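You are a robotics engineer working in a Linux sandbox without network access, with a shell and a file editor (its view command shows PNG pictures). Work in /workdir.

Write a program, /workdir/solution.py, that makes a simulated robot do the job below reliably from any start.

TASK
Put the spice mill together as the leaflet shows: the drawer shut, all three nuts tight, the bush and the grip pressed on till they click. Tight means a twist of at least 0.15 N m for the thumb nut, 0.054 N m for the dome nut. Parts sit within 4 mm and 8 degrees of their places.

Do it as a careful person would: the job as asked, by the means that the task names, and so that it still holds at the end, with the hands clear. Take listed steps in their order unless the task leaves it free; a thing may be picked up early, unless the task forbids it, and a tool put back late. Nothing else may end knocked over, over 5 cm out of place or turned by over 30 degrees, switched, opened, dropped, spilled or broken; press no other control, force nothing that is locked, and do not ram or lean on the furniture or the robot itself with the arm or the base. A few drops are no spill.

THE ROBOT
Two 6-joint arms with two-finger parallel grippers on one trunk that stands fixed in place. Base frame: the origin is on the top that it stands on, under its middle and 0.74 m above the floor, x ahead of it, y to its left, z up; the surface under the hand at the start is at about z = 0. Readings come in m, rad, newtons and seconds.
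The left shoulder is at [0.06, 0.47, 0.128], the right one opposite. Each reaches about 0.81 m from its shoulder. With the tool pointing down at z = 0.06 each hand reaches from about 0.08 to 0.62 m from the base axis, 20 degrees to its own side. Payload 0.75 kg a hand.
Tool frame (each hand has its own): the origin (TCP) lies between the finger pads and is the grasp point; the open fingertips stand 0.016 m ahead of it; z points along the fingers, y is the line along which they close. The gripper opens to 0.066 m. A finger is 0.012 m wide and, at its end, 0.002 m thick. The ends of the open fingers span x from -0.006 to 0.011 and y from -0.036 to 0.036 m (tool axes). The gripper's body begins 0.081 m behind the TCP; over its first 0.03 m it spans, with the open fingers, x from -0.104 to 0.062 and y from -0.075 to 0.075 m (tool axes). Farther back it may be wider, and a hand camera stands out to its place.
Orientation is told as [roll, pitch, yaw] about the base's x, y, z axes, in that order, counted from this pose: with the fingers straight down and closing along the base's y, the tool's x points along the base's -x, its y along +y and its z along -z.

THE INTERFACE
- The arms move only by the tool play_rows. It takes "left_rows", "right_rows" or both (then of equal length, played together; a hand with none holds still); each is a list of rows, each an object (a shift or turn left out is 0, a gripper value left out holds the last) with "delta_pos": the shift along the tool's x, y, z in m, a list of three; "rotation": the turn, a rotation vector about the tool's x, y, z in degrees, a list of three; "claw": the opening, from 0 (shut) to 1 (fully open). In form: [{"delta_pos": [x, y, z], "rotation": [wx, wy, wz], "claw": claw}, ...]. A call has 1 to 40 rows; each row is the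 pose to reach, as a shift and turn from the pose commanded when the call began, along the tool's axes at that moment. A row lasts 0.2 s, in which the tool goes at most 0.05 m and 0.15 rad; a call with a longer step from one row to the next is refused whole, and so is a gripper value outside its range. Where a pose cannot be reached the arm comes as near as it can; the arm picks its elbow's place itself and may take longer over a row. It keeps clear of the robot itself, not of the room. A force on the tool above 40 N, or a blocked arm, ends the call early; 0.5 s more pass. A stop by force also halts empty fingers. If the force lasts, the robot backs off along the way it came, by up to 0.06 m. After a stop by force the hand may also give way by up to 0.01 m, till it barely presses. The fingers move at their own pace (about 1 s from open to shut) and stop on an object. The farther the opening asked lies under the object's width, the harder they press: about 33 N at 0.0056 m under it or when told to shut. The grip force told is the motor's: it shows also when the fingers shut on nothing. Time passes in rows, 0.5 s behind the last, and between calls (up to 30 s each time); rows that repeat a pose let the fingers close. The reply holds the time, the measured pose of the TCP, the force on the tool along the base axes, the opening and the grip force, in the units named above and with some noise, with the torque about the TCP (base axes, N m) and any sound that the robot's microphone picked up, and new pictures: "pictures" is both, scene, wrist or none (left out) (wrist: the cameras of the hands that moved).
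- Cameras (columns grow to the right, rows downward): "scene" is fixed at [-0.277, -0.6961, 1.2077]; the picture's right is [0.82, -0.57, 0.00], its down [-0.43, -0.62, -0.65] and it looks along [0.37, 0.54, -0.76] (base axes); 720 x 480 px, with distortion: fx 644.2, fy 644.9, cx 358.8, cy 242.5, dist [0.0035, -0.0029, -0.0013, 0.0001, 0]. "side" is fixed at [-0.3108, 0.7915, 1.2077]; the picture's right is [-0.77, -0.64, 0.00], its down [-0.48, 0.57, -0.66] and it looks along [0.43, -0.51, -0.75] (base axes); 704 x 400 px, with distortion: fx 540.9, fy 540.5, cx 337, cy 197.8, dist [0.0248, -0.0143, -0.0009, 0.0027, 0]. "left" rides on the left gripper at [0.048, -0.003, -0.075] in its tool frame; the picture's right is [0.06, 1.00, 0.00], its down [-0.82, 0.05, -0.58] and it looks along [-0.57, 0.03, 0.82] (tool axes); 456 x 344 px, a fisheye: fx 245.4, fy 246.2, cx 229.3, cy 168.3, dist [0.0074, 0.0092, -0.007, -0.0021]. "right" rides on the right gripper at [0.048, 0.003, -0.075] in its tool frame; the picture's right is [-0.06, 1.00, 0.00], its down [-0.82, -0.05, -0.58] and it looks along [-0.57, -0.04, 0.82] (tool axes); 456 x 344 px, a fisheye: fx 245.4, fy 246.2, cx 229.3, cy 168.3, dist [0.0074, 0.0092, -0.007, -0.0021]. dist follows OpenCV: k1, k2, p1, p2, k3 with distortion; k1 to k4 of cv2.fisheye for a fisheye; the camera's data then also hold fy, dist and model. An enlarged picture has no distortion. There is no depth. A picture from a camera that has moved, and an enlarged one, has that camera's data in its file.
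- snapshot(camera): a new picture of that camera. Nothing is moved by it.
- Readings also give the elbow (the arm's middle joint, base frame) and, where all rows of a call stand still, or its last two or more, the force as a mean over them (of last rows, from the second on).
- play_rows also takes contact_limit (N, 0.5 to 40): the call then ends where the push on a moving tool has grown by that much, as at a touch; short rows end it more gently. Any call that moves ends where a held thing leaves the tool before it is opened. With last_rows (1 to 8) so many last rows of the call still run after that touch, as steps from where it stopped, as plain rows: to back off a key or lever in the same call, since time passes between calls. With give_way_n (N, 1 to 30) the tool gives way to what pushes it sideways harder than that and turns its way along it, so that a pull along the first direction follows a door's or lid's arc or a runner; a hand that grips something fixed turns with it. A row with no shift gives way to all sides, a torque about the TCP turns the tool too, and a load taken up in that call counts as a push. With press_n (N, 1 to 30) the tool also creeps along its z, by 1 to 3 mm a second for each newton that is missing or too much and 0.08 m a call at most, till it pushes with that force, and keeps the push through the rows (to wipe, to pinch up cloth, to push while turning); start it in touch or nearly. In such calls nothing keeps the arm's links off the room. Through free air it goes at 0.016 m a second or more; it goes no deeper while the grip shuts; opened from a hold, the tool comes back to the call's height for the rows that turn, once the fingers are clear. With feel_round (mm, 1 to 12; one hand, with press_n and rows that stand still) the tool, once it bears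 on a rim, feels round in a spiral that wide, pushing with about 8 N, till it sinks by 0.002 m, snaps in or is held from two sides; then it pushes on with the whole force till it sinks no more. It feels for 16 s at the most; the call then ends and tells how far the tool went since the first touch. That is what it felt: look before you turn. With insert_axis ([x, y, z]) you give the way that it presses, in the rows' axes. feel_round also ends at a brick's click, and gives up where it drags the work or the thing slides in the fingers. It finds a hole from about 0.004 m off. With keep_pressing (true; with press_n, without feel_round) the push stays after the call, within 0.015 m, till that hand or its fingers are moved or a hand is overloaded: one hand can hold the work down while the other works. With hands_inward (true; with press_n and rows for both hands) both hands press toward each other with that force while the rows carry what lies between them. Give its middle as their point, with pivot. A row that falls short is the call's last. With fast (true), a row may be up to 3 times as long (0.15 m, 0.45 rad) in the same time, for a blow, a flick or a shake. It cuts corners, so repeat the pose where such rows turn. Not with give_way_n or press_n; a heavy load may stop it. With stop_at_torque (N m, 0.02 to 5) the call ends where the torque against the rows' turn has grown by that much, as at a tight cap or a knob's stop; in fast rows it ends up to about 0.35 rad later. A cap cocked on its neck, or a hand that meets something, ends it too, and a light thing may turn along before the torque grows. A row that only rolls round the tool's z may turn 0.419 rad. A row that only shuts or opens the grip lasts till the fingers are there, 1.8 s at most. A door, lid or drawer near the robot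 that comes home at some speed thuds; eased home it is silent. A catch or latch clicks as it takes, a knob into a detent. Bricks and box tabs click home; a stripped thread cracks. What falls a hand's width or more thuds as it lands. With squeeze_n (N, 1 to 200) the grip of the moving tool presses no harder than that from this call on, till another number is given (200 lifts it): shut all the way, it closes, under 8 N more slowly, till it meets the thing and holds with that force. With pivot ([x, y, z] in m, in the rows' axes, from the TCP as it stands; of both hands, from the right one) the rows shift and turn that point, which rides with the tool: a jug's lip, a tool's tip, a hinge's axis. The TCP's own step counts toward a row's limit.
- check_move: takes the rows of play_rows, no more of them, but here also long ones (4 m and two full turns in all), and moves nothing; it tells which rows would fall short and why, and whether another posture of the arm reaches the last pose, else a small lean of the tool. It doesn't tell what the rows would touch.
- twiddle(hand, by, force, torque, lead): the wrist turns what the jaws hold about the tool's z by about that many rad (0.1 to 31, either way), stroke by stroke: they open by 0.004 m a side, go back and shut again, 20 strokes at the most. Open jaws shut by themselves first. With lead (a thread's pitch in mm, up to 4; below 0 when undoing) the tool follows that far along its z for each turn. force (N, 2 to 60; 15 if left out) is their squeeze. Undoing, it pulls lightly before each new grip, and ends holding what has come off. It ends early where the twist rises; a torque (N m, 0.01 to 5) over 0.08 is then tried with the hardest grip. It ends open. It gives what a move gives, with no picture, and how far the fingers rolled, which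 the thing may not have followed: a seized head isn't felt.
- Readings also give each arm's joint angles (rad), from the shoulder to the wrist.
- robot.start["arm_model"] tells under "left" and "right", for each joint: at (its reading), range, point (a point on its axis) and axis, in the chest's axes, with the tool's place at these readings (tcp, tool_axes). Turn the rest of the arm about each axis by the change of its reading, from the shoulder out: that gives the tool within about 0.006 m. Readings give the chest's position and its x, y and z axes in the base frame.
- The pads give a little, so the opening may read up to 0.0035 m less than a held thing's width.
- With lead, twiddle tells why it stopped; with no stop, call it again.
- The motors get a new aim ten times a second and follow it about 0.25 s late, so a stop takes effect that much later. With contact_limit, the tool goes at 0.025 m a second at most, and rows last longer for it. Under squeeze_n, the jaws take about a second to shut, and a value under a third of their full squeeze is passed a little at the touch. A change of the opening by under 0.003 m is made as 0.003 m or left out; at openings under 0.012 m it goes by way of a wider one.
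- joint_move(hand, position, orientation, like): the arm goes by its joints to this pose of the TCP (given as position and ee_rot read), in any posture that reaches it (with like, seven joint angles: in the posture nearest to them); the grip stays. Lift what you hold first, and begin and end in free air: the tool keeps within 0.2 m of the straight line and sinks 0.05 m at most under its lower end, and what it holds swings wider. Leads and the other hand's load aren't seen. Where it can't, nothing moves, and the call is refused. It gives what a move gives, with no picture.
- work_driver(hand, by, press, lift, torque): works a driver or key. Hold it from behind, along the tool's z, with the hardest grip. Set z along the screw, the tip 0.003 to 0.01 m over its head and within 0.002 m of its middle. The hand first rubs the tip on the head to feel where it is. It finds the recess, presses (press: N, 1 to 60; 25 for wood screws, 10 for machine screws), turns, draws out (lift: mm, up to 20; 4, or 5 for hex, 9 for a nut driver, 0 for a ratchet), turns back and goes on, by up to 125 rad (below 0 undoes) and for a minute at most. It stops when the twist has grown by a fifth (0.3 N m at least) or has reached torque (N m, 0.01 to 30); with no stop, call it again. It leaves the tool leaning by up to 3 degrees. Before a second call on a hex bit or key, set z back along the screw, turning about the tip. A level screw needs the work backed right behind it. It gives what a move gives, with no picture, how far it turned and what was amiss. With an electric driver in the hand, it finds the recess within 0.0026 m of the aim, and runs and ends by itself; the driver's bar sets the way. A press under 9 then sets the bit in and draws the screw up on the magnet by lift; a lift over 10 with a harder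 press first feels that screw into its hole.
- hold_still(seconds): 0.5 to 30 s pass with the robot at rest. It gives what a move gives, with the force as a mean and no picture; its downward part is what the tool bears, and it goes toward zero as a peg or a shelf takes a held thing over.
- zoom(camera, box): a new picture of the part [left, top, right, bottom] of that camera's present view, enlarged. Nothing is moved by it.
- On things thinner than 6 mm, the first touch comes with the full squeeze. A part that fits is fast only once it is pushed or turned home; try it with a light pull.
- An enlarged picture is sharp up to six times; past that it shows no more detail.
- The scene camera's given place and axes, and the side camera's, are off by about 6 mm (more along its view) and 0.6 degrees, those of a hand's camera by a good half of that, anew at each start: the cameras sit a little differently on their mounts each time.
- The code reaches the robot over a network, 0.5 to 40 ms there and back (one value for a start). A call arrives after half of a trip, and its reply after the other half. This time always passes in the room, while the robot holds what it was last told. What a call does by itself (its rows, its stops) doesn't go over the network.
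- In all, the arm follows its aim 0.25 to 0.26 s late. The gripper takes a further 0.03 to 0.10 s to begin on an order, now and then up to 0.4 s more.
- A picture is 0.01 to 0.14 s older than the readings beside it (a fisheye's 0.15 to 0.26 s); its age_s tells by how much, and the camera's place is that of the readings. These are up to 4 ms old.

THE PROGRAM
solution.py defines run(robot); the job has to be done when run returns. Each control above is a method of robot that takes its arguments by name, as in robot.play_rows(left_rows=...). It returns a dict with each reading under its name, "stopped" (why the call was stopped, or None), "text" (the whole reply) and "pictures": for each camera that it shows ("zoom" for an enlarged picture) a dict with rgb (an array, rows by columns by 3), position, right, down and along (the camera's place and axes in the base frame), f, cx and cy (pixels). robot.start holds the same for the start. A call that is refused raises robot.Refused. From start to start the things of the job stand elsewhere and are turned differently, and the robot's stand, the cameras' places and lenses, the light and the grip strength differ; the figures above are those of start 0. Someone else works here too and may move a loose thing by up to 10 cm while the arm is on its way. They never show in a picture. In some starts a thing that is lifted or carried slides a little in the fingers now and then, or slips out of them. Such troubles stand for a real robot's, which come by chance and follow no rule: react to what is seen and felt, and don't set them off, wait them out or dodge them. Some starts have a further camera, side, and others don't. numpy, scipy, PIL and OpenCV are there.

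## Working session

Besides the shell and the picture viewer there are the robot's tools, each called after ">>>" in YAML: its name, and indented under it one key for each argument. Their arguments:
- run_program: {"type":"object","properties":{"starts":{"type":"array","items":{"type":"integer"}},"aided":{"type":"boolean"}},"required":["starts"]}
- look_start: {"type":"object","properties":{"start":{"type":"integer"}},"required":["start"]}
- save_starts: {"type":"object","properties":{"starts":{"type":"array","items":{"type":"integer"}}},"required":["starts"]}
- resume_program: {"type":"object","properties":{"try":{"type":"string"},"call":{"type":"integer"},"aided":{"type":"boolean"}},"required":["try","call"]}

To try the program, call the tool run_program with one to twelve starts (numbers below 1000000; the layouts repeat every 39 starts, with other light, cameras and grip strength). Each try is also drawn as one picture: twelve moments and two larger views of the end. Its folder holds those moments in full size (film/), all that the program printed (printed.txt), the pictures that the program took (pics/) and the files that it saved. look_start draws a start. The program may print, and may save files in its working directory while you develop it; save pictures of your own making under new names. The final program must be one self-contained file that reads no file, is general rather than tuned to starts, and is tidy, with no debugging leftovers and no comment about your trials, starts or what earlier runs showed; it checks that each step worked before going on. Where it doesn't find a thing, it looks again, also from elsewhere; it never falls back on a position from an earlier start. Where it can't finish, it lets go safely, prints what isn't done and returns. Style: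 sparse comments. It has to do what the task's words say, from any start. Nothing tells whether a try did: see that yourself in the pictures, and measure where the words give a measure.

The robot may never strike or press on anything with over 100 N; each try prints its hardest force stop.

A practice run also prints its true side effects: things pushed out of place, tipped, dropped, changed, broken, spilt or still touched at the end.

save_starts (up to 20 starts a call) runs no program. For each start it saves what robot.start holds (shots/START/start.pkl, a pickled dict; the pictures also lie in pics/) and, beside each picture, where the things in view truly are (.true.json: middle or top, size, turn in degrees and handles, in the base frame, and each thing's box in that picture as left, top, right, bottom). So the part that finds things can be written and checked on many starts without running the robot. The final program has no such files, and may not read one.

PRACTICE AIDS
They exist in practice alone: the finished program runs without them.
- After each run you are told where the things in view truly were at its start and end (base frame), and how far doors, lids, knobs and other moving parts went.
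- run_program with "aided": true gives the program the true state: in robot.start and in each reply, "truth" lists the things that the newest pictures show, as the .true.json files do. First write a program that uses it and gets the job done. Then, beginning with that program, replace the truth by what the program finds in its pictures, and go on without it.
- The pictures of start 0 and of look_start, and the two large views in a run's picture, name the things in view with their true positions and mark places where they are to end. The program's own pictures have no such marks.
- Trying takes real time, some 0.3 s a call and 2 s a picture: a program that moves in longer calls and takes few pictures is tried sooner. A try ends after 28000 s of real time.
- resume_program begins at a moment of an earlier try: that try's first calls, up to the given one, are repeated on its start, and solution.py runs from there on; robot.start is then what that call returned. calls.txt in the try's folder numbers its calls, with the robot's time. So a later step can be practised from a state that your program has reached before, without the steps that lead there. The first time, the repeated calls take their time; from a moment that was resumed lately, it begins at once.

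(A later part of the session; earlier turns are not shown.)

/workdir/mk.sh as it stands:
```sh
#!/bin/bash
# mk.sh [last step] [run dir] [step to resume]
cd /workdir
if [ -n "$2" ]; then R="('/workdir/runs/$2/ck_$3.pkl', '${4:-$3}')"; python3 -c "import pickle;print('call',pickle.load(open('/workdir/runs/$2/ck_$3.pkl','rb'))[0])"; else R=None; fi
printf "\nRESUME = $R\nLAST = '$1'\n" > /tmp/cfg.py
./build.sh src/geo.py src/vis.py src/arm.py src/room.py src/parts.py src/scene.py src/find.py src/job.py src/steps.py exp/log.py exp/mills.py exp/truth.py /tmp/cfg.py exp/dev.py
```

```bash
cd /workdir && cat src/job.py
```

```text
# ---------------------------------------------------------------- handling

RISE = 0.055
SPARE = 0.012
Way = collections.namedtuple('Way', 'cost arm grasp start goal')
LANE = Block((-180, -60), (-35, 35), (0, 60))
SEARCH = [0.001 * math.sqrt(k) * rz(2.4 * k)[:, 0] for k in range(6)]


def strain(q):
    return (0.6 * abs(q[3]) + 3 * max(0, abs(q[5]) - 2.2) + 8 * max(0, 0.7 + BEND - q[2])
            + 5 * max(0, 0.6 - q[4]) + 8 * max(0, q[4] - 2.05))


class Seat:
    """Where a part goes: its equivalent poses, the way out of them, and how far out (mm) it is free of the mill."""

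    def __init__(self, poses, free, out=EZ, hover=(0, 0, 25)):
        self.poses, self.free, self.out, self.hover = poses, free * MM, out, np.array(hover) * MM

    def stations(self, T):
        at = lambda d: shift(*self.out * d) @ T
        return [T, at(self.free / 2), shift(*self.hover) @ at(self.free + 0.003)]


class Hands(Finder):
    def spread(self, kind):
        return min(OPEN, kind.width + SPARE)

    def cost(self, arm, poses, opening, blocks, close=()):
        """How awkward it is to pass through these tool poses; the close blocks may be all but touched."""
        qs = [arm.solve(T) for T in poses]
        if any(q is None or q[2] < BEND + 0.3 for q in qs):
            return math.inf
        hand, gap = hand_balls(opening), 0.008
        for q in qs:
            balls = arm_balls(arm, q, hand)
            gap = clearance(balls, blocks, gap)
            if gap < 0.002 or clearance(balls, [TABLE, *close], 0.001) < 0.0004:
                return math.inf
        return max(map(strain, qs)) + (0.008 - gap) / 0.002

    def ways_in(self, kind, T):
        back = shift(z=-0.022) if kind is HOPPER else np.eye(4)
        return [T, T @ back, shift(z=RISE / 2) @ T @ back, shift(z=RISE) @ T @ back]

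    def pick_cost(self, arm, part, T, G, blocks):
        """The best of the part's equivalent poses to take it in by the grasp G."""
        kind, best = part.kind, (math.inf, None)
        own = [] if kind is HOPPER else [b.placed(T) for b in kind.blocks]
        if kind.round and abs(T[2, 2]) < 0.9:
            level = T @ pose(rz(math.atan2(T[2, 1], T[2, 0])))
            starts = [(abs(a) / 10, level @ t @ pose(rz(a * DEG))) for t in turns(2) for a in (0, -15, 15)]
        else:
            starts = [(0, T @ t) for t in turns(24 if kind.round else 2 if kind is BRIDGE else 1)]
        for extra, S in starts:
            if (S @ G)[2, 2] < -0.4 and extra < best[0]:
                best = min(best, (extra + self.cost(arm, self.ways_in(kind, S @ G), self.spread(kind), blocks, own), S), key=first)
        return best

    def seat_cost(self, arm, part, seat, G, skip):
        stack = [p for p in self.parts if p.fitted]
        blocks = [b for b in self.obstacles([part, *stack, *skip]) if b not in FRAME_BLOCKS]
        if any(clearance(as_balls(apply(S, part.kind.points)), blocks) < 0.004 for S in seat.stations(seat.poses[0])):
            return math.inf, None
        close = FRAME_BLOCKS + [b for p in stack for b in p.blocks()]
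        costs = [(self.cost(arm, [S @ G for S in seat.stations(T)], part.kind.width + 0.008, blocks, close), T) for T in seat.poses]
        return min(costs, key=first)

    def endings(self, part, seat, skip=()):
        """The ways to put the part in its seat; with no seat, all ways to carry it."""
        if seat is None:
            return [Way(extra, arm, G, None, None) for arm in self.arms for G, extra in part.kind.holds]
        ways = [Way(extra + cost, arm, G, None, goal) for arm in self.arms for G, extra in part.kind.grasps
                for cost, goal in [self.seat_cost(arm, part, seat, G, skip)]]
        return sorted((w for w in ways if w.cost < math.inf), key=first)

    def ways(self, part, T, endings, skip=()):
        """Those of the endings that can begin with taking the part at T, the best first."""
        blocks = self.obstacles([part, *skip])
        ways = [w._replace(cost=w.cost + cost, start=start) for w in endings for cost, start in [self.pick_cost(w.arm, part, T, w.grasp, blocks)]]
        return sorted((w for w in ways if w.cost < math.inf), key=first)

    def spots(self, part, arms, keep_free):
        """Poses for the part on free table, the handiest first."""
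        kind = part.kind
        P = self.cells[HANDY & self.clean]
        blocks = self.obstacles([part]) + keep_free + ([] if kind is DRAWER else [LANE])
        room = np.min([b.distance(P + [0, 0, z]) for b in blocks for z in (0, 0.07)], 0) - kind.radius
        reach = [np.linalg.norm(P[:, :2] - apply(arm.base, SHOULDER[arm.side])[:2], axis=1) for arm in arms]
        cost = np.max(np.abs(np.array(reach) - 0.35), 0)**2 * 10 + 8 * np.maximum(0, 0.06 - room) + 0.3 * np.linalg.norm(P - part.middle, axis=1)
        middle = apply(kind.rest, kind.middle) * [1, 1, 0]
        for i in np.argsort(cost):
            if room[i] > 0.015:
                for turn in turns(1 if kind.round and kind.rest[2, 2] > 0.9 else 4 if kind is BRIDGE else 8):
                    yield shift(*P[i, :2]) @ turn @ shift(*-middle) @ kind.rest

    def relay(self, part, endings, keep_free=(), skip=()):
        """A way to lay the part down where one of the endings can begin."""
        firsts, found = self.ways(part, part.T, self.endings(part, None), skip), []
        blocks = self.obstacles([part])
        for giver, taker in itertools.product(self.arms, self.arms):
            gives, takes = [w for w in firsts if w.arm is giver][:4], [w for w in endings if w.arm is taker][:4]
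            enough = len(found) + 4
            for spot in itertools.islice(self.spots(part, (giver, taker), list(keep_free)), 200 if gives and takes else 0):
                later = self.ways(part, spot, takes)
                found += sorted((w._replace(cost=w.cost + cost + later[0].cost, goal=goal) for w in gives if later
                                 for cost, goal in [self.pick_cost(giver, part, spot, w.grasp, blocks)] if cost < math.inf), key=first)[:1]
                if len(found) >= enough:
                    break
        return min(found, key=first, default=None)

    def plan(self, part, seat):
        """What to move next for the part to reach its seat, and how."""
        endings = self.endings(part, seat)
        ways = self.ways(part, part.T, endings)
        if ways and ways[0].cost < 6:
            return part, ways[0], True
        relay = self.relay(part, endings)
        if ways and (relay is None or relay.cost + 3 > ways[0].cost):
            return part, ways[0], True
        if relay:
            return part, relay, False
        spot = part.middle if endings else seat.stations(seat.poses[0])[1][:3, 3]
        near = sorted((p for p in self.parts if p is not part and not p.fitted and p.kind.holds), key=lambda p: norm(p.middle - spot))[:5]
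        carry = self.endings(part, None)
        for skip in itertools.chain(*(itertools.combinations(near, n) for n in range(1, 6))):
            if self.ways(part, part.T, carry, skip) if endings else self.endings(part, seat, skip):
                for other in skip:
                    way = self.relay(other, self.endings(other, None), [Block(60, None, (0, 50), spot[:2] / MM)])
                    if way:
                        return other, way, False
        raise Trouble('no way to take the %s to its place' % part.kind.name)

    def pinch(self, arm, part, G):
        """Comes down on the part and shuts the fingers; tells whether they hold it."""
        kind, T = part.kind, part.T @ G
        hop = -0.012 * T[:3, 2] if kind is HOPPER else HOP
        near = T @ shift(z=-0.022) if kind is HOPPER else shift(z=min(0.03, kind.points[:, 2].max() + 0.003)) @ T
        arm.go(arm.line(near), claw=self.spread(kind))
        arm.settle(near, PAD, np.array([1.5, 1.5, 3]), 1.5, hop)
        arm.nudge(arm.error(T, PAD)[0] * 0.9, speed=0.5)
        arm.settle(T, PAD, 0.7, 0.8, hop)
        arm.claw(0, squeeze_n=200)
        if arm.opening < 0.0008 or abs(arm.opening - kind.width + 0.001) > 0.003:
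            arm.claw(self.spread(kind))
            arm.go(arm.line(near), speed=0.5)
            self.rise(arm, RISE)
            return False
        arm.held, arm.grasp, arm.carrying = part, inv(part.T) @ arm.T, arm.opening
        arm.grasp = arm.grasp @ shift(y=(inv(arm.grasp) @ G)[1, 3])
        return True

    def take(self, arm, part, G, start):
        kind = part.kind
        self.park(self.other(arm))
        part.T = start
        self.travel(arm, arm.solve(self.ways_in(kind, start @ G)[-1]), claw=OPEN)
        if not self.sight(arm, part):
            self.lose(part, part.middle)
            raise Trouble('the %s is not where it lay' % kind.name)
        part.T = part.T @ min(turns(360 if kind.round else 2 if kind is BRIDGE else 1), key=lambda t: -np.trace(inv(start) @ part.T @ t))
        if norm(part.middle - apply(start, kind.middle)) > 0.007 or norm(offset(start, part.T)[3:]) > 10 * DEG:
            raise Trouble('the %s has moved' % kind.name)
        if not self.pinch(arm, part, G):
            raise Trouble('the fingers missed the %s' % kind.name)
        arm.go(arm.line(shift(z=RISE) @ arm.T), speed=0.5)

    def lose(self, part, near):
        self.parts.remove(part)
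        self.lost_near = near

    def check_hold(self, arm):
        """Measures how the part sits in the fingers."""
        part, C = arm.held, inv(arm.camera)
        kind, T, axes = part.kind, C @ self.place(part), inv(arm.grasp)[:3, :3]
        view, others = arm.zoom(apply(self.place(part), kind.points), 0.008), self.bodies(arm, arm.T[:3, 3], part)
        near = [T @ pose(rz(a * DEG)) for a in ((0, -3, 3, -7, 7) if kind is CRANK else (0,))]
        T, _, score = max((fit(view, kind.shape, T, others, (1, 0.5, 0.4), (1, 3, 1), axes) for T in near), key=lambda f: f[2])
        pads = inv(arm.mount) @ shift(*PAD - 0.004 * EZ)
        slid = [moved(pads, np.r_[x * MM, 0, z * MM, 0, a * DEG, 0]) @ inv(pads) @ T
                for x in (-3, 0, 3) for z in (0, 2, 4, 7) for a in (-18, -12, -6, 0, 6, 12, 18)]
        slid.sort(key=lambda T: -coarse(view, kind.shape, T, others, 3)[1])
        U, _, other = max((fit(view, kind.shape, T, others, (1.5, 0.5, 1.5), (1, 4, 1), axes) for T in slid[:3]), key=lambda f: f[2])
        say('  hold?', score, other, six(offset(pads, U @ inv(T) @ pads)))
        if other > 1.2 * score + 0.02:
            T, score = U, other
        if kind.round:
            T = T @ pose(rz(-offset(inv(arm.grasp @ arm.mount), T)[5]))
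        arm.grasp = inv(arm.mount @ T)
        return score

    def hover(self, arm, seat, goal):
        """Takes the held part to where the camera sees past it to its seat."""
        T = seat.stations(goal)[-1] @ arm.grasp
        ahead = unit((T @ arm.mount)[:3, 2] * [1, 1, 0]) * (seat.out is EZ)
        q = next((q for d in (0.02, 0.01, 0) for q in [arm.solve(shift(*ahead * d) @ T)] if q is not None and q[2] > BEND + 0.3), None)
        if q is None:
            raise Trouble('a pose is out of reach')
        self.travel(arm, q)
        self.check_hold(arm)

    def depth(self, arm, goal, out):
        return (self.place(arm.held)[:3, 3] - goal[:3, 3]) @ out

    def feed(self, arm, goal, out, end=0.0, push=4.0, step=0.008):
        """Moves the held part along its way until it is at the end or pushes with so many newtons; tells how far it is short."""
        now, ahead, idle = self.depth(arm, goal, out), 0.0, arm.force @ out
        while now > end + 0.0005 and ahead < 0.002 * push + 0.004:
            size = min(now - end + 0.001, step, 0.003 if ahead > 0.002 else step)
            aside = goal[:3, 3] + out * now - self.place(arm.held)[:3, 3]
            if not arm.nudge(aside * max(0, 0.6 - 0.0006 / norm(aside)) - out * size, speed=0.25):
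                break
            before, now = now, self.depth(arm, goal, out)
            slow = before - now < 0.6 * size
            ahead = size - (before - now) + ahead * slow
            if slow and arm.force @ out - idle > push:
                break
        return now - end

    def rub(self, arm, radius, yaw):
        """Circles and rocks the held part on what it rests on, so that it finds its way in."""
        t = np.linspace(0, 1, 37)[1:]
        moves = [(radius * MM * math.sin(math.pi * u)**0.5 * rz(10 * math.pi * u)[:, 0], yaw * DEG * math.sin(2 * math.pi * u) * EZ) for u in t[:-1]]
        arm.sway([*moves, (np.zeros(3), np.zeros(3))], inv(arm.grasp)[:3, 3])

    def enter(self, arm, mouth, depth, mm=0.4, deg=1.0, yaw=0):
        """Gets the held part so deep (mm) past the pose where it first can touch."""
        for k, aside in enumerate(SEARCH):
            T = shift(*aside) @ mouth
            if k:
                arm.nudge(0.014 * EZ, speed=0.4, rest=2)
                self.check_hold(arm)
            self.poise(arm, shift(z=0.003) @ T, mm, deg)
            for again in (True, False):
                if self.feed(arm, T, EZ, -depth * MM) < min(0.002, depth * MM / 2):
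                    return
                if again:
                    self.rub(arm, 2.5, yaw * min(k + 1, 3))
        raise Trouble('the %s does not go in' % arm.held.kind.name)

    def home(self, arm, goal, beyond=0.001):
        """Lowers the held part into its seat."""
        for _ in range(3):
            if self.feed(arm, goal, EZ, -beyond) - beyond < 0.002:
                return
            self.rub(arm, 1.5, 0)
        raise Trouble('the %s does not go home' % arm.held.kind.name)

    def press(self, part, opening, play):
        """Presses the part down with the fingertips until it clicks."""
        top = apply(part.T, (0, 0, part.kind.points[:, 2].max()))
        blocks, ways = self.obstacles([p for p in self.parts if p.fitted]), []
        for arm, lean, roll in itertools.product(self.arms, np.arange(0, 25, 3) * DEG, (0, math.pi)):
            corner = PAD + [0.005 * math.cos(roll) * (lean > 0), 0, 0]
            T = pose(attitude(arm.heading(top), lean, roll), top) @ shift(*-corner)
            ways.append((self.cost(arm, [T, shift(z=0.05) @ T], opening, blocks) + lean * 10, arm, T, corner))
        cost, arm, T, corner = min(ways, key=first)
        if cost == math.inf:
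            raise Trouble('no way to press the %s' % part.kind.name)
        self.park(self.other(arm))
        self.travel(arm, arm.solve(shift(z=0.05) @ T), claw=0.03)
        seen = fit(arm.zoom([top], 0.03), part.kind.shape, inv(arm.camera) @ part.T, self.bodies(arm, top, part),
                   (play, play, 1), (1, 1, 1), np.eye(3), play)[0]
        say('  top', (apply(arm.camera @ seen, part.kind.middle) - part.middle) * 1000)
        T = shift(*(apply(arm.camera @ seen, part.kind.middle) - part.middle)[:2]) @ T
        arm.go(arm.line(shift(z=0.003) @ T), speed=0.5, claw=opening)
        arm.settle(shift(z=0.003) @ T, corner, np.array([0.8, 0.8, 1.5]), 0.8)
        arm.nudge(-0.006 * EZ, speed=0.25)
        for newtons in (10, 17, 24, 30, 35, 48):
            going = arm.push(-newtons * EZ, corner)
            clicked = 'snap' in arm.text
            say('  press', newtons, arm.force, (apply(arm.T, corner) - top) * 1000)
            if clicked or not going:
                break
        arm.relax()
        self.rise(arm, 0.06)
        return clicked

    def poise(self, arm, T, mm, deg, nose=(0, 0, 0)):
        """Brings the held part down to T, in free air."""
        arm.go(arm.line(shift(z=0.008) @ T @ arm.grasp), speed=0.5)
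        arm.go(arm.line(T @ arm.grasp), speed=0.3)
        arm.settle(T @ arm.grasp, apply(inv(arm.grasp), nose), np.array([mm, mm, mm + 0.8]), deg)

    def lay(self, arm, goal):
        part = arm.held
        self.travel(arm, arm.solve(shift(z=RISE) @ goal @ arm.grasp))
        self.poise(arm, shift(z=0.004) @ goal, 2, 2)
        self.feed(arm, goal, EZ, -0.001, 2)
        self.release(arm)
        part.T = shift(*(part.T - goal)[:2, 3]) @ goal

    def put_down(self, arm):
        part, blocks = arm.held, self.obstacles([arm.held])
        for spot in itertools.islice(self.spots(part, [arm], []), 400):
            cost, goal = self.pick_cost(arm, part, spot, arm.grasp, blocks)
            if cost < 5:
                return self.lay(arm, goal)
        raise Trouble('no place to put the %s down' % part.kind.name)

    def recover(self):
        """Frees both hands and finds what has gone astray."""
        for arm in self.arms:
            with contextlib.suppress(Trouble):
                arm.relax()
                if arm.held and not arm.carrying:
                    arm.claw(self.spread(arm.held.kind))
                if norm(arm.T[:2, 3]) < 0.13:
                    self.rise(arm, max(0.27 - arm.T[2, 3], 0.01))
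                if arm.carrying:
                    self.put_down(arm)
            if arm.held and not arm.carrying:
                if not arm.held.fitted:
                    self.lose(arm.held, arm.T[:3, 3])
                arm.held = None
        self.find(self.lost_near)

    def release(self, arm, leave=0.06):
        part = arm.held
        part.T = self.place(part)
        arm.relax()
        arm.claw(part.kind.width + 0.008)
        arm.held = None
        if part.kind is HOPPER:
            arm.go(arm.line(arm.T @ shift(z=-0.022)), speed=0.5)
        self.rise(arm, leave)

    def rise(self, arm, height):
        """Goes straight up, drawing the hand in where the arm's reach ends."""
        inward = -rz(arm.heading(arm.T[:3, 3]))[:, 0]
        for back in np.arange(5) * 0.15:
            T = shift(*(EZ + back * inward) * height) @ arm.T
            q = arm.solve(T)
            if q is not None and q[2] > BEND + 0.2:
                break
        arm.go(arm.line(T), speed=0.6, rest=1)
```

```bash
cd /workdir && cat src/steps.py exp/log.py exp/truth.py
```

```text
# ---------------------------------------------------------------- the job

STROKE = 2.5
AXIS = PAD * EZ
SWEEP = [Block(45, None, (185, 280)), Block(122, None, (275, 350)), Block(60, None, (350, 450))]
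SHUT = shift(-0.05, 0, 0.012)


def upright(z, y=0.0):
    return [shift(0, y * MM, z * MM) @ t for t in turns(24)]


def lifted(T, mm):
    return shift(z=mm * MM) @ T


def at(T, p):
    return pose(T[:3, :3], p)


class Job(Hands):
    def loose(self, kind):
        return [p for p in self.parts if p.kind is kind and not p.fitted]

    def fitted(self, kind):
        return next(p for p in self.parts if p.kind is kind and p.fitted)

    @property
    def tip(self):
        return apply(self.fitted(SPINDLE).T, (0, 0, LENGTH))

    def bring(self, kind, seat):
        part = min(self.loose(kind), key=lambda p: norm(p.middle - 5 * seat.poses[0][:3, 3]))
        for _ in range(12):
            thing, way, final = self.plan(part, seat)
            self.take(way.arm, thing, way.grasp, way.start)
            if final:
                self.hover(way.arm, seat, way.goal)
                return way.arm, way.goal
            self.lay(way.arm, way.goal)
        raise Trouble('no way to take the %s to its place' % kind.name)

    def leave(self, arm, goal, height=0.06):
        part = arm.held
        part.fitted = True
        self.release(arm, height)
        part.T = goal

    def over_spindle(self, arm, goal, play, depth, mm):
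        self.sight_spindle(arm, self.fitted(SPINDLE), play)
        self.enter(arm, at(goal, self.tip), depth, mm, 2.0)

    def drawer(self):
        """Slides the drawer more than half in, its nose dipping to the floor of the slot."""
        arm, goal = self.bring(DRAWER, Seat([shift(-0.033) @ SHUT], 61, -EX))
        for y, z, dip in ((0, 1.3, 1.2), (0, 1.3, 2.5), (2, 1.3, 1.5), (-2, 1.3, 1.5), (0, 3, 1.5)):
            lane = shift(0, y * MM, z * MM) @ goal @ pose(ry(dip * DEG))
            outside = shift(-0.061, 0, 0.002) @ lane
            self.poise(arm, outside, 0.7, 0.7, (0.086, 0, 0))
            self.feed(arm, shift(-0.061) @ lane, EZ, 0, 2)
            if self.feed(arm, lane, -EX, push=6) < 0.004:
                return self.leave(arm, at(goal, [self.place(arm.held)[0, 3], *goal[1:3, 3]]))
            arm.go(arm.line(outside @ arm.grasp), speed=0.4, rest=2)
            self.check_hold(arm)
        arm.go(arm.line(shift(-0.005, 0, 0.02) @ arm.T), speed=0.4)
        raise Trouble('the drawer does not go in')

    def shut_drawer(self):
        drawer = self.fitted(DRAWER)
        blocks = self.obstacles([drawer])
        ways = [(self.cost(arm, [T @ G for S in (drawer.T, SHUT) for T in (S, lifted(S, 55))], 0.032, blocks) + extra, arm, G)
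                for arm in self.arms for G, extra in DRAWER.grasps]
        cost, arm, G = min(ways, key=first)
        if cost == math.inf:
            raise Trouble('no way to shut the drawer')
        self.park(self.other(arm))
        self.travel(arm, arm.solve(lifted(drawer.T, 55) @ G), claw=OPEN)
        drawer.T = shift(self.sight_drawer(arm)) @ SHUT
        if not self.pinch(arm, drawer, G):
            raise Trouble('the fingers missed the knob')
        self.feed(arm, SHUT, -EX, -0.004, 12, 0.012)
        self.leave(arm, shift(self.place(drawer)[0, 3] - SHUT[0, 3]) @ SHUT, 0.07)
        arm.claw(OPEN)
        if self.sight_drawer(arm) < -0.002:
            raise Trouble('the drawer is not shut')

    def sight_drawer(self, arm):
        """How far the drawer is from shut."""
        drawer = self.fitted(DRAWER)
        front, C = [DRAWER.shape[0], DRAWER.shape[3]], inv(arm.camera)
        view, others = arm.zoom(apply(drawer.T, [(-0.028, -0.03, 0), (0, 0.03, 0.04)]), 0.01), self.bodies(arm, HEART, drawer)
        T, _, score = max((fit(view, front, C @ shift(x * MM) @ drawer.T, others, (3, 1, 0.5), (0.5, 0.5, 1), np.eye(3)) for x in (-6, -3, 0, 3)),
                          key=lambda f: f[2])
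        say('  drawer', score, six(offset(drawer.T, arm.camera @ T)), ((arm.camera @ T)[0, 3] - SHUT[0, 3]) * 1000)
        return (arm.camera @ T)[0, 3] - SHUT[0, 3]

    def spindle(self):
        arm, goal = self.bring(SPINDLE, Seat(upright(56), 40))
        goal = self.sight_frame(arm, HEART) @ goal
        arm.go(arm.line(lifted(goal, 45) @ arm.grasp), speed=0.5)
        self.enter(arm, lifted(goal, 17), 8)
        self.home(arm, goal, 0.002)
        self.leave(arm, goal)

    def ring(self):
        arm, goal = self.bring(RING, Seat(upright(88), 105))
        goal = self.sight_frame(arm, HEART) @ goal
        self.over_spindle(arm, goal, 20, 12, 2)
        self.enter(arm, lifted(goal, 6.5), 4)
        self.home(arm, goal, 0.002)
        self.leave(arm, goal, 0.12)

    def hopper(self):
        arm, goal = self.bring(HOPPER, Seat(upright(94.5), 99))
        goal = self.sight_frame(arm, HEART) @ goal
        self.over_spindle(arm, goal, 20, 12, 3)
        self.enter(arm, lifted(goal, 12.3), 6)
        self.home(arm, goal, 0.002)
        self.leave(arm, goal)

    def bridge(self):
        arm, goal = self.bring(BRIDGE, Seat([shift(z=0.1323) @ pose(rz(a * DEG)) for a in (90, -90)], 61))
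        goal = self.sight_frame(arm, (0, 0, 0.12)) @ goal
        self.over_spindle(arm, goal, 20, 12, 1)
        self.enter(arm, lifted(goal, 19.1), 7, 0.4, np.array([1, 1, 0.4]))
        self.home(arm, goal, 0.002)
        self.fitted(SPINDLE).T = shift(z=0.056)
        self.leave(arm, goal, 0.075)

    def start_nut(self, arm, goal, height):
        """Sets the held nut on its thread with the wrist wound back, gives it a first turn and tries it with a light pull."""
        turned = (goal @ pose(rz((arm.wound + STROKE) * k / 4)) for k in (4, 3, 2, 1))
        goal = next((T for T in turned for q in [arm.solve(lifted(T, height + 20) @ arm.grasp)] if q is not None and q[2] > BEND + 0.25), goal)
        arm.go(arm.line(lifted(goal, height + 15) @ arm.grasp), speed=1.0)
        self.poise(arm, lifted(goal, height + 3), 0.4, 0.7)
        self.feed(arm, goal, EZ, 0, 3, 0.004)
        arm.roll(STROKE - arm.wound, squeeze_n=10, stop_at_torque=0.1)
        arm.send([arm.aim], squeeze_n=200, rest=2)
        low = arm.T[2, 3]
        arm.push(14 * EZ, AXIS)
        say('  pull', (arm.T[2, 3] - low) * 1000, arm.force, (self.place(arm.held)[2, 3] - goal[2, 3]) * 1000)
        if arm.T[2, 3] - low > 0.003:
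            raise Trouble('the %s has not caught its thread' % arm.held.kind.name)
        arm.relax()
        arm.held.T, arm.held.fitted = goal, True
        self.nut = arm, arm.held
        arm.held = None
        arm.claw(self.nut[1].kind.width + 0.008)

    def screw(self, floor, squeeze, twist):
        """Runs the newest nut down and tightens it, the fingertips staying so high (mm) over its seat."""
        arm, nut = self.nut
        wide, total = nut.kind.width + 0.008, 0.0
        for k in range(16):
            tips = apply(nut.T, (0, 0, (floor + max(0, 4 - 0.8 * k)) * MM))
            leaning = (pose(attitude(arm.heading(tips), lean * DEG), tips) @ shift(*-AXIS) for lean in range(15))
            T = next(T for T in leaning for q in [arm.solve(T)] if q is not None and q[2] > BEND + 0.32)
            if norm(arm.error(T, AXIS)[0]) > 0.02:
                self.travel(arm, next(q for a in range(15) for q in [arm.solve(shift(*tips + 0.03 * EZ) @ pose(attitude(arm.heading(tips), a * DEG)) @ shift(*-AXIS))]
                                      if q is not None and q[2] > BEND + 0.3), claw=wide)
                arm.go(arm.line(T), speed=0.4)
            arm.roll(-STROKE - arm.wound, claw=wide)
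            T = T @ pose(rz(arm.wound))
            if norm(arm.error(T, AXIS)[0]) > 0.0016:
                arm.settle(T, AXIS, 0.8, 1.5, 0.008 * EZ)
            going = arm.roll(STROKE - arm.wound, 2.8 if k < 4 else 1.4, claw=0, squeeze_n=10, stop_at_torque=0.08)
            total += arm.wound + STROKE
            if not going:
                arm.roll(-arm.wound, claw=wide)
                arm.settle(T @ pose(rz(arm.wound + STROKE)), AXIS, 1.2, 2, 0.008 * EZ)
                if not arm.roll(1.0, 0.35, claw=0, squeeze_n=squeeze, stop_at_torque=twist):
                    say('  tight after', total / 2 / math.pi, arm.stopped)
                    return
        raise Trouble('the %s does not get tight' % nut.kind.name)

    def let_go(self):
        arm, nut = self.nut
        arm.relax()
        arm.claw(nut.kind.width + 0.008)
        self.rise(arm, 0.06)

    def thumb_nut(self):
        y = min(POSTS, key=lambda y: sum(p.T[1, 3] * y > 0 for p in self.parts if p.kind is THUMB_NUT and p.fitted))
        arm, goal = self.bring(THUMB_NUT, Seat(upright(140.4, y), 12))
        self.start_nut(arm, self.sight_frame(arm, goal[:3, 3]) @ goal, 11)

    def tighten_thumb_nut(self):
        self.screw(4.6, 30, 0.25)
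        self.let_go()

    def bush(self):
        arm, goal = self.bring(BUSH, Seat(upright(135), 59))
        goal = self.sight_frame(arm, (0, 0, 0.12)) @ goal
        self.over_spindle(arm, goal, 8, 26, 0.4)
        self.enter(arm, lifted(goal, 7.2), 4)
        self.home(arm, goal, 0.0005)
        self.fitted(SPINDLE).T = shift(z=0.056)
        self.leave(arm, goal)

    def press_bush(self):
        if not self.press(self.fitted(BUSH), 0.016, 1):
            raise Trouble('the bush does not click')

    def on_spindle(self, arm, goal):
        """Centres the goal on the spindle as the camera sees it, and notes how the square is turned."""
        spindle = self.fitted(SPINDLE)
        spindle.T = shift(z=0.056)
        view = self.sight_spindle(arm, spindle, 3)
        self.square = self.square + flats(view, inv(arm.camera) @ shift(*apply(spindle.T, (0, 0, 0.127))))
        return at(goal, [*self.tip[:2], goal[2, 3]])

    def washer(self, kind, z):
        arm, goal = self.bring(kind, Seat(upright(z), 194 - z))
        goal = self.on_spindle(arm, goal)
        self.enter(arm, lifted(goal, 193 - z), 16, 0.4, 2.0)
        self.home(arm, goal, 0)
        self.leave(arm, goal)

    def spacer(self):
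        self.washer(SPACER, 151)

    def collar(self):
        self.washer(COLLAR, 162)

    def crank(self):
        arm, goal = self.bring(CRANK, Seat([pose(rz(self.square.argmax() * DEG), (0, 0, 0.171)) @ t for t in turns(4)], 23))
        goal = self.on_spindle(arm, goal)
        goal = goal @ pose(rz(wrap(self.square.argmax() * DEG - bearing(goal[:3, 0]), math.pi / 2)))
        self.enter(arm, lifted(goal, 22), 15, 0.4, 1.0, 10)
        self.home(arm, goal, 0)
        self.leave(arm, at(pose(rz(bearing(self.place(arm.held)[:3, 0]))), goal[:3, 3]))

    def bar_crank(self, helper):
        """Puts the helper's shut fingers in the crank's way; tells the bearing at which the crank comes to rest."""
        crank, blocks, stops = bearing(self.fitted(CRANK).T[:3, 0]), self.blocks(helper) + SWEEP, []
        for swing, skew, lean in itertools.product(range(-75, 76, 15), (0, -25, 25), (60, 70, 80)):
            a = helper.heading(HEART) + math.pi + swing * DEG
            if abs(wrap(a - crank)) > 30 * DEG:
                T = pinch(rz(a) @ [80, 0, 0] + [0, 0, 172], attitude(a + math.pi + skew * DEG, lean * DEG), 10)
                stops.append((self.cost(helper, [T, T @ shift(z=-0.04)], 0, blocks) + abs(skew) / 25, a, T))
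        cost, a, T = min(stops, key=first)
        if cost == math.inf:
            raise Trouble('no way to hold the crank')
        self.travel(helper, helper.solve(T @ shift(z=-0.04)), claw=0)
        helper.go(helper.line(T), speed=0.5)
        helper.settle(T, PAD, 2, 3)
        return a + 10 * DEG

    def wind(self, arm, angle):
        """Turns the spindle clockwise by the dome nut."""
        while angle > 2 * DEG:
            arm.roll(-STROKE - arm.wound, claw=DOME_NUT.width + 0.008)
            start = arm.wound
            arm.roll(min(angle, 2 * STROKE), 1.0, claw=0, squeeze_n=10, rest=1)
            angle -= arm.wound - start

    def dome_nut(self):
        arm, goal = self.bring(DOME_NUT, Seat(upright(183), 10))
        goal = self.on_spindle(arm, goal)
        self.rest = self.bar_crank(self.other(arm))
        self.start_nut(arm, goal, 10)

    def tighten_dome_nut(self):
        arm, crank = self.nut[0], self.fitted(CRANK)
        helper = self.other(arm)
        if norm(helper.T[:2, 3]) > 0.12:
            self.rest = self.bar_crank(helper)
        self.screw(2, 12, 0.1)
        crank.T = at(pose(rz(self.rest)), crank.T[:3, 3])
        helper.go(helper.line(helper.T @ shift(z=-0.04)), speed=0.5)
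        self.park(helper)
        self.wind(arm, (self.rest + math.pi / 2) % (2 * math.pi))
        crank.T = at(pose(rz(-math.pi / 2)), crank.T[:3, 3])
        self.let_go()

    def sight_pin(self, arm):
        crank = self.fitted(CRANK)
        view = arm.zoom(apply(crank.T, crank.kind.points), 0.01)
        C, others = inv(arm.camera), self.bodies(arm, HEART, crank)
        guesses = sorted((crank.T @ pose(rz(a * DEG)) for a in range(-12, 13, 3)), key=lambda T: -coarse(view, CRANK.shape, C @ T, others, 6)[1])
        T, _, score = max((fit(view, CRANK.shape, C @ T, others, (1, 1, 0.5), (0.5, 0.5, 5), T[:3, :3]) for T in guesses[:2]), key=lambda f: f[2])
        say('  pin', score, six(offset(crank.T, arm.camera @ T)))
        crank.T = arm.camera @ T
        return apply(crank.T, (0.0803, 0, 0.008))

    def grip(self):
        arm, goal = self.bring(GRIP, Seat(upright(180, -80.3), 16))
        goal = at(goal, self.sight_pin(arm))
        self.enter(arm, lifted(goal, 16), 8, 0.4, 1.5)
        self.home(arm, lifted(goal, 1), 0)
        self.leave(arm, self.place(arm.held))

    def press_grip(self):
        if not self.press(self.fitted(GRIP), 0, 5):
            raise Trouble('the grip does not click')

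    STEPS = ['drawer', 'shut_drawer', 'spindle', 'ring', 'hopper', 'bridge', 'thumb_nut', 'tighten_thumb_nut', 'thumb_nut', 'tighten_thumb_nut',
             'bush', 'press_bush', 'spacer', 'collar', 'crank', 'dome_nut', 'tighten_dome_nut', 'grip', 'press_grip']

    def attempt(self, step):
        for left in range(6, -1, -1):
            try:
                return step()
            except Trouble as trouble:
                say('TROUBLE', trouble)
                if not left:
                    raise
                self.recover()


import pickle, time, sys, types, traceback, base64, zlib, io
LOG, FITS, NOTE = [], {}, ['']
class Proxy:
    def __init__(self, robot, n=0):
        self.r, self.n, self.start, self.Refused, self.truth, self.t = robot, n, robot.start, robot.Refused, None, robot.start['t']
    def __getattr__(self, name):
        def call(**k):
            out = getattr(self.r, name)(**k)
            self.n += 1
            self.t = out.get('t', self.t)
            if out.get('truth'): self.truth = out['truth']
            for p in (out.get('pictures') or {}).values():
                p['n'], p['truth'] = self.n, out.get('truth')
            if out.get('stopped'): say('STOP', name, out['stopped'])
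            for line in out['text'].split('\n'):
                if 'sound' in line or 'heard' in line: say('   ', line)
            LOG.append(dict(tag='call', n=self.n, name=name, text=out['text'], args={a: b for a, b in k.items() if 'rows' not in a}))
            return out
        return call
ROBOT = [None]
def say(*a):
    with np.printoptions(precision=2, suppress=True, linewidth=200):
        line = '%d ' % ROBOT[0].n + ' '.join(('%.2f' % x if isinstance(x, float) else str(x)) for x in a)
    with open('trace.txt', 'a') as f: f.write(line + '\n')
def six(d): return np.r_[d[:3] / MM, d[3:] / DEG]
def hook(cls, name):
    def deco(f):
        old = getattr(cls, name)
        setattr(cls, name, lambda *a, **k: f(old, *a, **k))
    return deco
@hook(Arm, 'send')
def _(old, self, aims, *a, **k):
    before = self.read.copy()
    ok = old(self, aims, *a, **k)
    LOG.append(dict(tag='move', n=ROBOT[0].n, side=self.side, before=before, read=self.read.copy(), sent=self.sent.copy(), t=ROBOT[0].t, f=self.force, tq=self.torque, opening=self.opening,
                    stopped=self.stopped, zero=self.zero.copy(), T=self.T, held=self.held and (self.held.kind.name, self.T @ inv(self.grasp))))
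    return ok
@hook(Arm, 'settle')
def _(old, self, T, point=PAD, *a, **k):
    n, e0 = ROBOT[0].n, self.error(T, point)[0] / MM
    ok = old(self, T, point, *a, **k)
    say('  settle', ok, ROBOT[0].n - n, e0, '->', six(np.r_[self.error(T, point)]))
    return ok
@hook(Arm, 'calibrate')
def _(old, self, nominal):
    self.misfits = old(self, nominal)
    return self.misfits
@hook(View, '__init__')
def _(old, self, pic):
    old(self, pic); self.pic = pic
_refine = refine
def refine(view, shape, T, prior, others=(), *a, **k):
    out = _refine(view, shape, T, prior, others, *a, **k)
    key = (view.pic['n'], id(shape) if not k.get('only') else 0)
    if key not in FITS or out[2] > FITS[key][4] :
        FITS[key] = (view.pic, shape, out[0], others, out[2], prior, T)
    return out
_mod = types.ModuleType('sol'); sys.modules['sol'] = _mod
def register():
    for k, v in list(globals().items()):
        if isinstance(v, type) and v.__module__ == globals().get('__name__'):
            v.__module__ = 'sol'; setattr(_mod, k, v)
def shared():
    return [ROBOT[0], *KINDS, *FRAME_BLOCKS, *FIXTURES]
class Pk(pickle.Pickler):
    def persistent_id(self, o):
        return next((i for i, s in enumerate(self.S) if o is s), None) if isinstance(o, (Proxy, Kind, Block)) else None
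class Up(pickle.Unpickler):
    def persistent_load(self, i): return shared()[i]
def checkpoint(job, name, title=''):
    register()
    for a in job.arms: a.wide.maps = {}; a.wide.smooth = a.wide.log = None
    f = io.BytesIO(); p = Pk(f); p.S = shared(); p.dump(job)
    pickle.dump((ROBOT[0].n, f.getvalue()), open('ck_%s.pkl' % name, 'wb'))
    say('==', name, title, 't', ROBOT[0].t)
def restore(path):
    register()
    n, blob = pickle.load(open(path, 'rb'))
    ROBOT[0].n = n
    return Up(io.BytesIO(blob)).load()
def dump():
    register()
    pickle.dump(LOG, open('log.pkl', 'wb'))
    pickle.dump(FITS, open('fits.pkl', 'wb'))
TRUE_NAMES = {'mill drawer': (DRAWER, -0.0288), 'grinding spindle': (SPINDLE, 0), 'grinding ring': (RING, 0), 'brass hopper': (HOPPER, 0), 'mill bridge': (BRIDGE, 0),
              'thumb nut': (THUMB_NUT, 0), 'nylon bush': (BUSH, 0), 'spacer': (SPACER, 0), 'notched collar': (COLLAR, 0), 'mill crank': (CRANK, -0.039),
              'dome nut': (DOME_NUT, 0), 'crank grip': (GRIP, 0), 'spindle block': (WOOD, 0)}


def true_mill(things):
    m = next(m for key, m in MILLS if any(norm(np.array(t['centre']) - key) < 0.003 for t in things if t['name'] == 'mill drawer'))
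    return shift(round((m[0] - 0.035) / 0.05) * 0.05 + 0.035, round(m[1] / 0.05) * 0.05)
def true_parts(things, W):
    out = []
    for t in things:
        if t['name'] in TRUE_NAMES:
            kind, dx = TRUE_NAMES[t['name']]
            yaw = t['yaw'] + {DRAWER: 90, SPINDLE: -90, GRIP: 180}.get(kind, 0)
            out.append(Part(kind, inv(W) @ pose(rz(yaw * DEG), [*t['centre'][:2], 0]) @ shift(dx) @ kind.rest))
    return out
def true_survey(job):
    things = ROBOT[0].start['truth']
    job.W = true_mill(things)
    job.parts = true_parts(things, job.W)
    job.fixed.append(Block((0, 200), (-260, 260), (0, 320), T=shift(0.2) @ pose(ry(33 * DEG))))
    for t in things:
        if t['name'] == 'leaflet': job.fixed[-1] = Block((0, 200), (-215, 215), (0, 305), T=inv(job.W) @ pose(rz((t['yaw'] + 90) * DEG), [*t['centre'][:2], 0]) @ shift(-0.1) @ pose(ry(30 * DEG)))
    say('mill err', six(offset(job.W, inv(job.origin))), [(a.zero / DEG, a.misfits) for a in job.arms])
```

```bash
cd /workdir && ./mk.sh x && python3 -c "import ast;ast.parse(open('solution.py').read())"
```

```text
(no output)
```

>>> run_program:
  starts: [35,0,8]
  aided: true

```text
start 35: the program ran to its end; ended at 1092 s after 771 calls; force stops 1, the hardest at 40 N; side effects: none; picture: runs/029_start35/film.png
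truly, at the start (base frame, m): mill drawer middle [0.216, 0.336, 0.021], turned -79.0 degrees; grinding spindle middle [0.052, 0.226, 0.01], turned -103.0 degrees; grinding ring middle [0.296, 0.453, 0.01], turned -26.0 degrees; brass hopper middle [0.342, 0.198, 0.018], turned -180.0 degrees; mill bridge middle [0.126, 0.606, 0.006], turned -165.0 degrees; spacer middle [0.333, -0.121, 0.006], turned 78.0 degrees; notched collar middle [0.196, -0.017, 0.005], turned -142.0 degrees; mill crank middle [0.25, -0.109, 0.012], turned -157.0 degrees; thumb nut middle [0.084, -0.037, 0.007], turned 41.0 degrees; thumb nut middle [0.364, -0.177, 0.007], turned 149.0 degrees; nylon bush middle [0.344, 0.05, 0.009], turned -5.0 degrees; dome nut middle [0.29, -0.306, 0.01], turned -165.0 degrees; crank grip middle [0.386, -0.08, 0.013], turned 64.0 degrees; leaflet middle [0.525, 0.265, 0.133], turned -98.0 degrees; spindle block middle [0.345, 0.35, 0.011], turned -90.0 degrees; cumin jar middle [0.615, -0.52, 0.046], turned -58.0 degrees
truly, at the end (base frame, m): mill drawer middle [0.213, 0.15, 0.033], turned -90.0 degrees; grinding spindle middle [0.236, 0.15, 0.125], turned 84.0 degrees; grinding ring middle [0.235, 0.148, 0.097], turned -163.0 degrees; brass hopper middle [0.235, 0.148, 0.112], turned 15.0 degrees; mill bridge middle [0.235, 0.149, 0.137], turned -90.0 degrees; spacer middle [0.236, 0.149, 0.157], turned 77.0 degrees; notched collar middle [0.236, 0.149, 0.167], turned -148.0 degrees; mill crank middle [0.231, 0.111, 0.181], turned -96.0 degrees; thumb nut middle [0.235, 0.212, 0.147], turned 130.0 degrees; thumb nut middle [0.235, 0.088, 0.147], turned -144.0 degrees; nylon bush middle [0.235, 0.149, 0.143], turned 21.0 degrees; dome nut middle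 [0.236, 0.149, 0.193], turned -120.0 degrees; crank grip middle [0.227, 0.069, 0.193], turned -44.0 degrees; spindle block middle [0.345, 0.35, 0.011], turned -90.0 degrees; leaflet middle [0.525, 0.265, 0.133], turned -98.0 degrees; cumin jar middle [0.615, -0.52, 0.046], turned -58.0 degrees

start 0: the program ran to its end; ended at 602 s after 465 calls; force stops 0; side effects: none; picture: runs/029_start0/film.png
truly, at the start (base frame, m): mill drawer middle [0.104, 0.1, 0.021], turned -91.0 degrees; grinding spindle middle [0.306, 0.481, 0.01], turned 40.0 degrees; grinding ring middle [0.201, -0.002, 0.01], turned -79.0 degrees; brass hopper middle [0.101, 0.286, 0.018], turned -2.0 degrees; mill bridge middle [0.378, 0.332, 0.006], turned 153.0 degrees; spacer middle [0.274, -0.114, 0.006], turned -139.0 degrees; notched collar middle [0.211, -0.126, 0.005], turned 119.0 degrees; mill crank middle [0.392, -0.149, 0.012], turned 67.0 degrees; thumb nut middle [0.44, -0.027, 0.007], turned 46.0 degrees; thumb nut middle [0.44, -0.36, 0.007], turned -18.0 degrees; nylon bush middle [0.197, -0.062, 0.009], turned 127.0 degrees; dome nut middle [0.237, -0.208, 0.01], turned -45.0 degrees; crank grip middle [0.329, -0.413, 0.013], turned -1.0 degrees; spindle block middle [0.445, 0.2, 0.011], turned -90.0 degrees; split peas jar middle [0.715, 0.65, 0.09], turned -85.0 degrees
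truly, at the end (base frame, m): mill drawer middle [0.313, -0.001, 0.033], turned -90.0 degrees; grinding spindle middle [0.337, -0.007, 0.125], turned -27.0 degrees; grinding ring middle [0.336, -0.001, 0.097], turned -156.0 degrees; brass hopper middle [0.336, -0.002, 0.112], turned -166.0 degrees; mill bridge middle [0.516, -0.038, 0.006], turned 72.0 degrees; spacer middle [0.274, -0.114, 0.006], turned -139.0 degrees; notched collar middle [0.211, -0.126, 0.005], turned 119.0 degrees; mill crank middle [0.392, -0.149, 0.012], turned 67.0 degrees; thumb nut middle [0.44, -0.027, 0.007], turned 46.0 degrees; thumb nut middle [0.44, -0.36, 0.007], turned -18.0 degrees; nylon bush middle [0.197, -0.062, 0.009], turned 127.0 degrees; dome nut middle [0.237, -0.208, 0.01], turned -45.0 degrees; crank grip middle [0.329, -0.413, 0.013], turned -1.0 degrees; spindle block middle [0.445, 0.2, 0.011], turned -90.0 degrees; leaflet middle [0.648, 0.07, 0.133], turned -93.0 degrees

start 8: the program ran to its end; ended at 1326 s after 944 calls; force stops 1, the hardest at 44 N; side effects: none; picture: runs/029_start8/film.png
truly, at the start (base frame, m): mill drawer middle [0.291, 0.334, 0.021], turned 147.0 degrees; grinding spindle middle [0.444, 0.03, 0.01], turned 40.0 degrees; grinding ring middle [0.206, -0.013, 0.01], turned 139.0 degrees; brass hopper middle [0.189, 0.198, 0.018], turned 159.0 degrees; mill bridge middle [0.201, 0.569, 0.006], turned -50.0 degrees; spacer middle [0.338, 0.237, 0.006], turned -3.0 degrees; notched collar middle [0.31, -0.126, 0.005], turned 78.0 degrees; mill crank middle [0.219, -0.219, 0.012], turned -82.0 degrees; thumb nut middle [0.454, 0.132, 0.007], turned 30.0 degrees; thumb nut middle [0.391, -0.08, 0.007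], turned -123.0 degrees; nylon bush middle [0.457, 0.201, 0.009], turned 97.0 degrees; dome nut middle [0.51, -0.056, 0.01], turned 3.0 degrees; crank grip middle [0.385, -0.169, 0.013], turned -107.0 degrees; spindle block middle [0.445, 0.3, 0.011], turned -90.0 degrees; leaflet middle [0.679, 0.143, 0.133], turned -95.0 degrees
truly, at the end (base frame, m): mill drawer middle [0.313, 0.099, 0.033], turned -90.0 degrees; grinding spindle middle [0.335, 0.1, 0.125], turned 88.0 degrees; grinding ring middle [0.335, 0.099, 0.097], turned -102.0 degrees; brass hopper middle [0.335, 0.1, 0.112], turned 1.0 degrees; mill bridge middle [0.335, 0.1, 0.137], turned -91.0 degrees; spacer middle [0.335, 0.1, 0.157], turned -20.0 degrees; notched collar middle [0.335, 0.099, 0.167], turned 77.0 degrees; mill crank middle [0.335, 0.061, 0.181], turned -91.0 degrees; thumb nut middle [0.335, 0.162, 0.147], turned -30.0 degrees; thumb nut middle [0.335, 0.038, 0.147], turned 28.0 degrees; nylon bush middle [0.335, 0.1, 0.143], turned 68.0 degrees; dome nut middle [0.335, 0.1, 0.193], turned -73.0 degrees; crank grip middle [0.334, 0.019, 0.193], turned -88.0 degrees; spindle block middle [0.445, 0.3, 0.011], turned -90.0 degrees
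```

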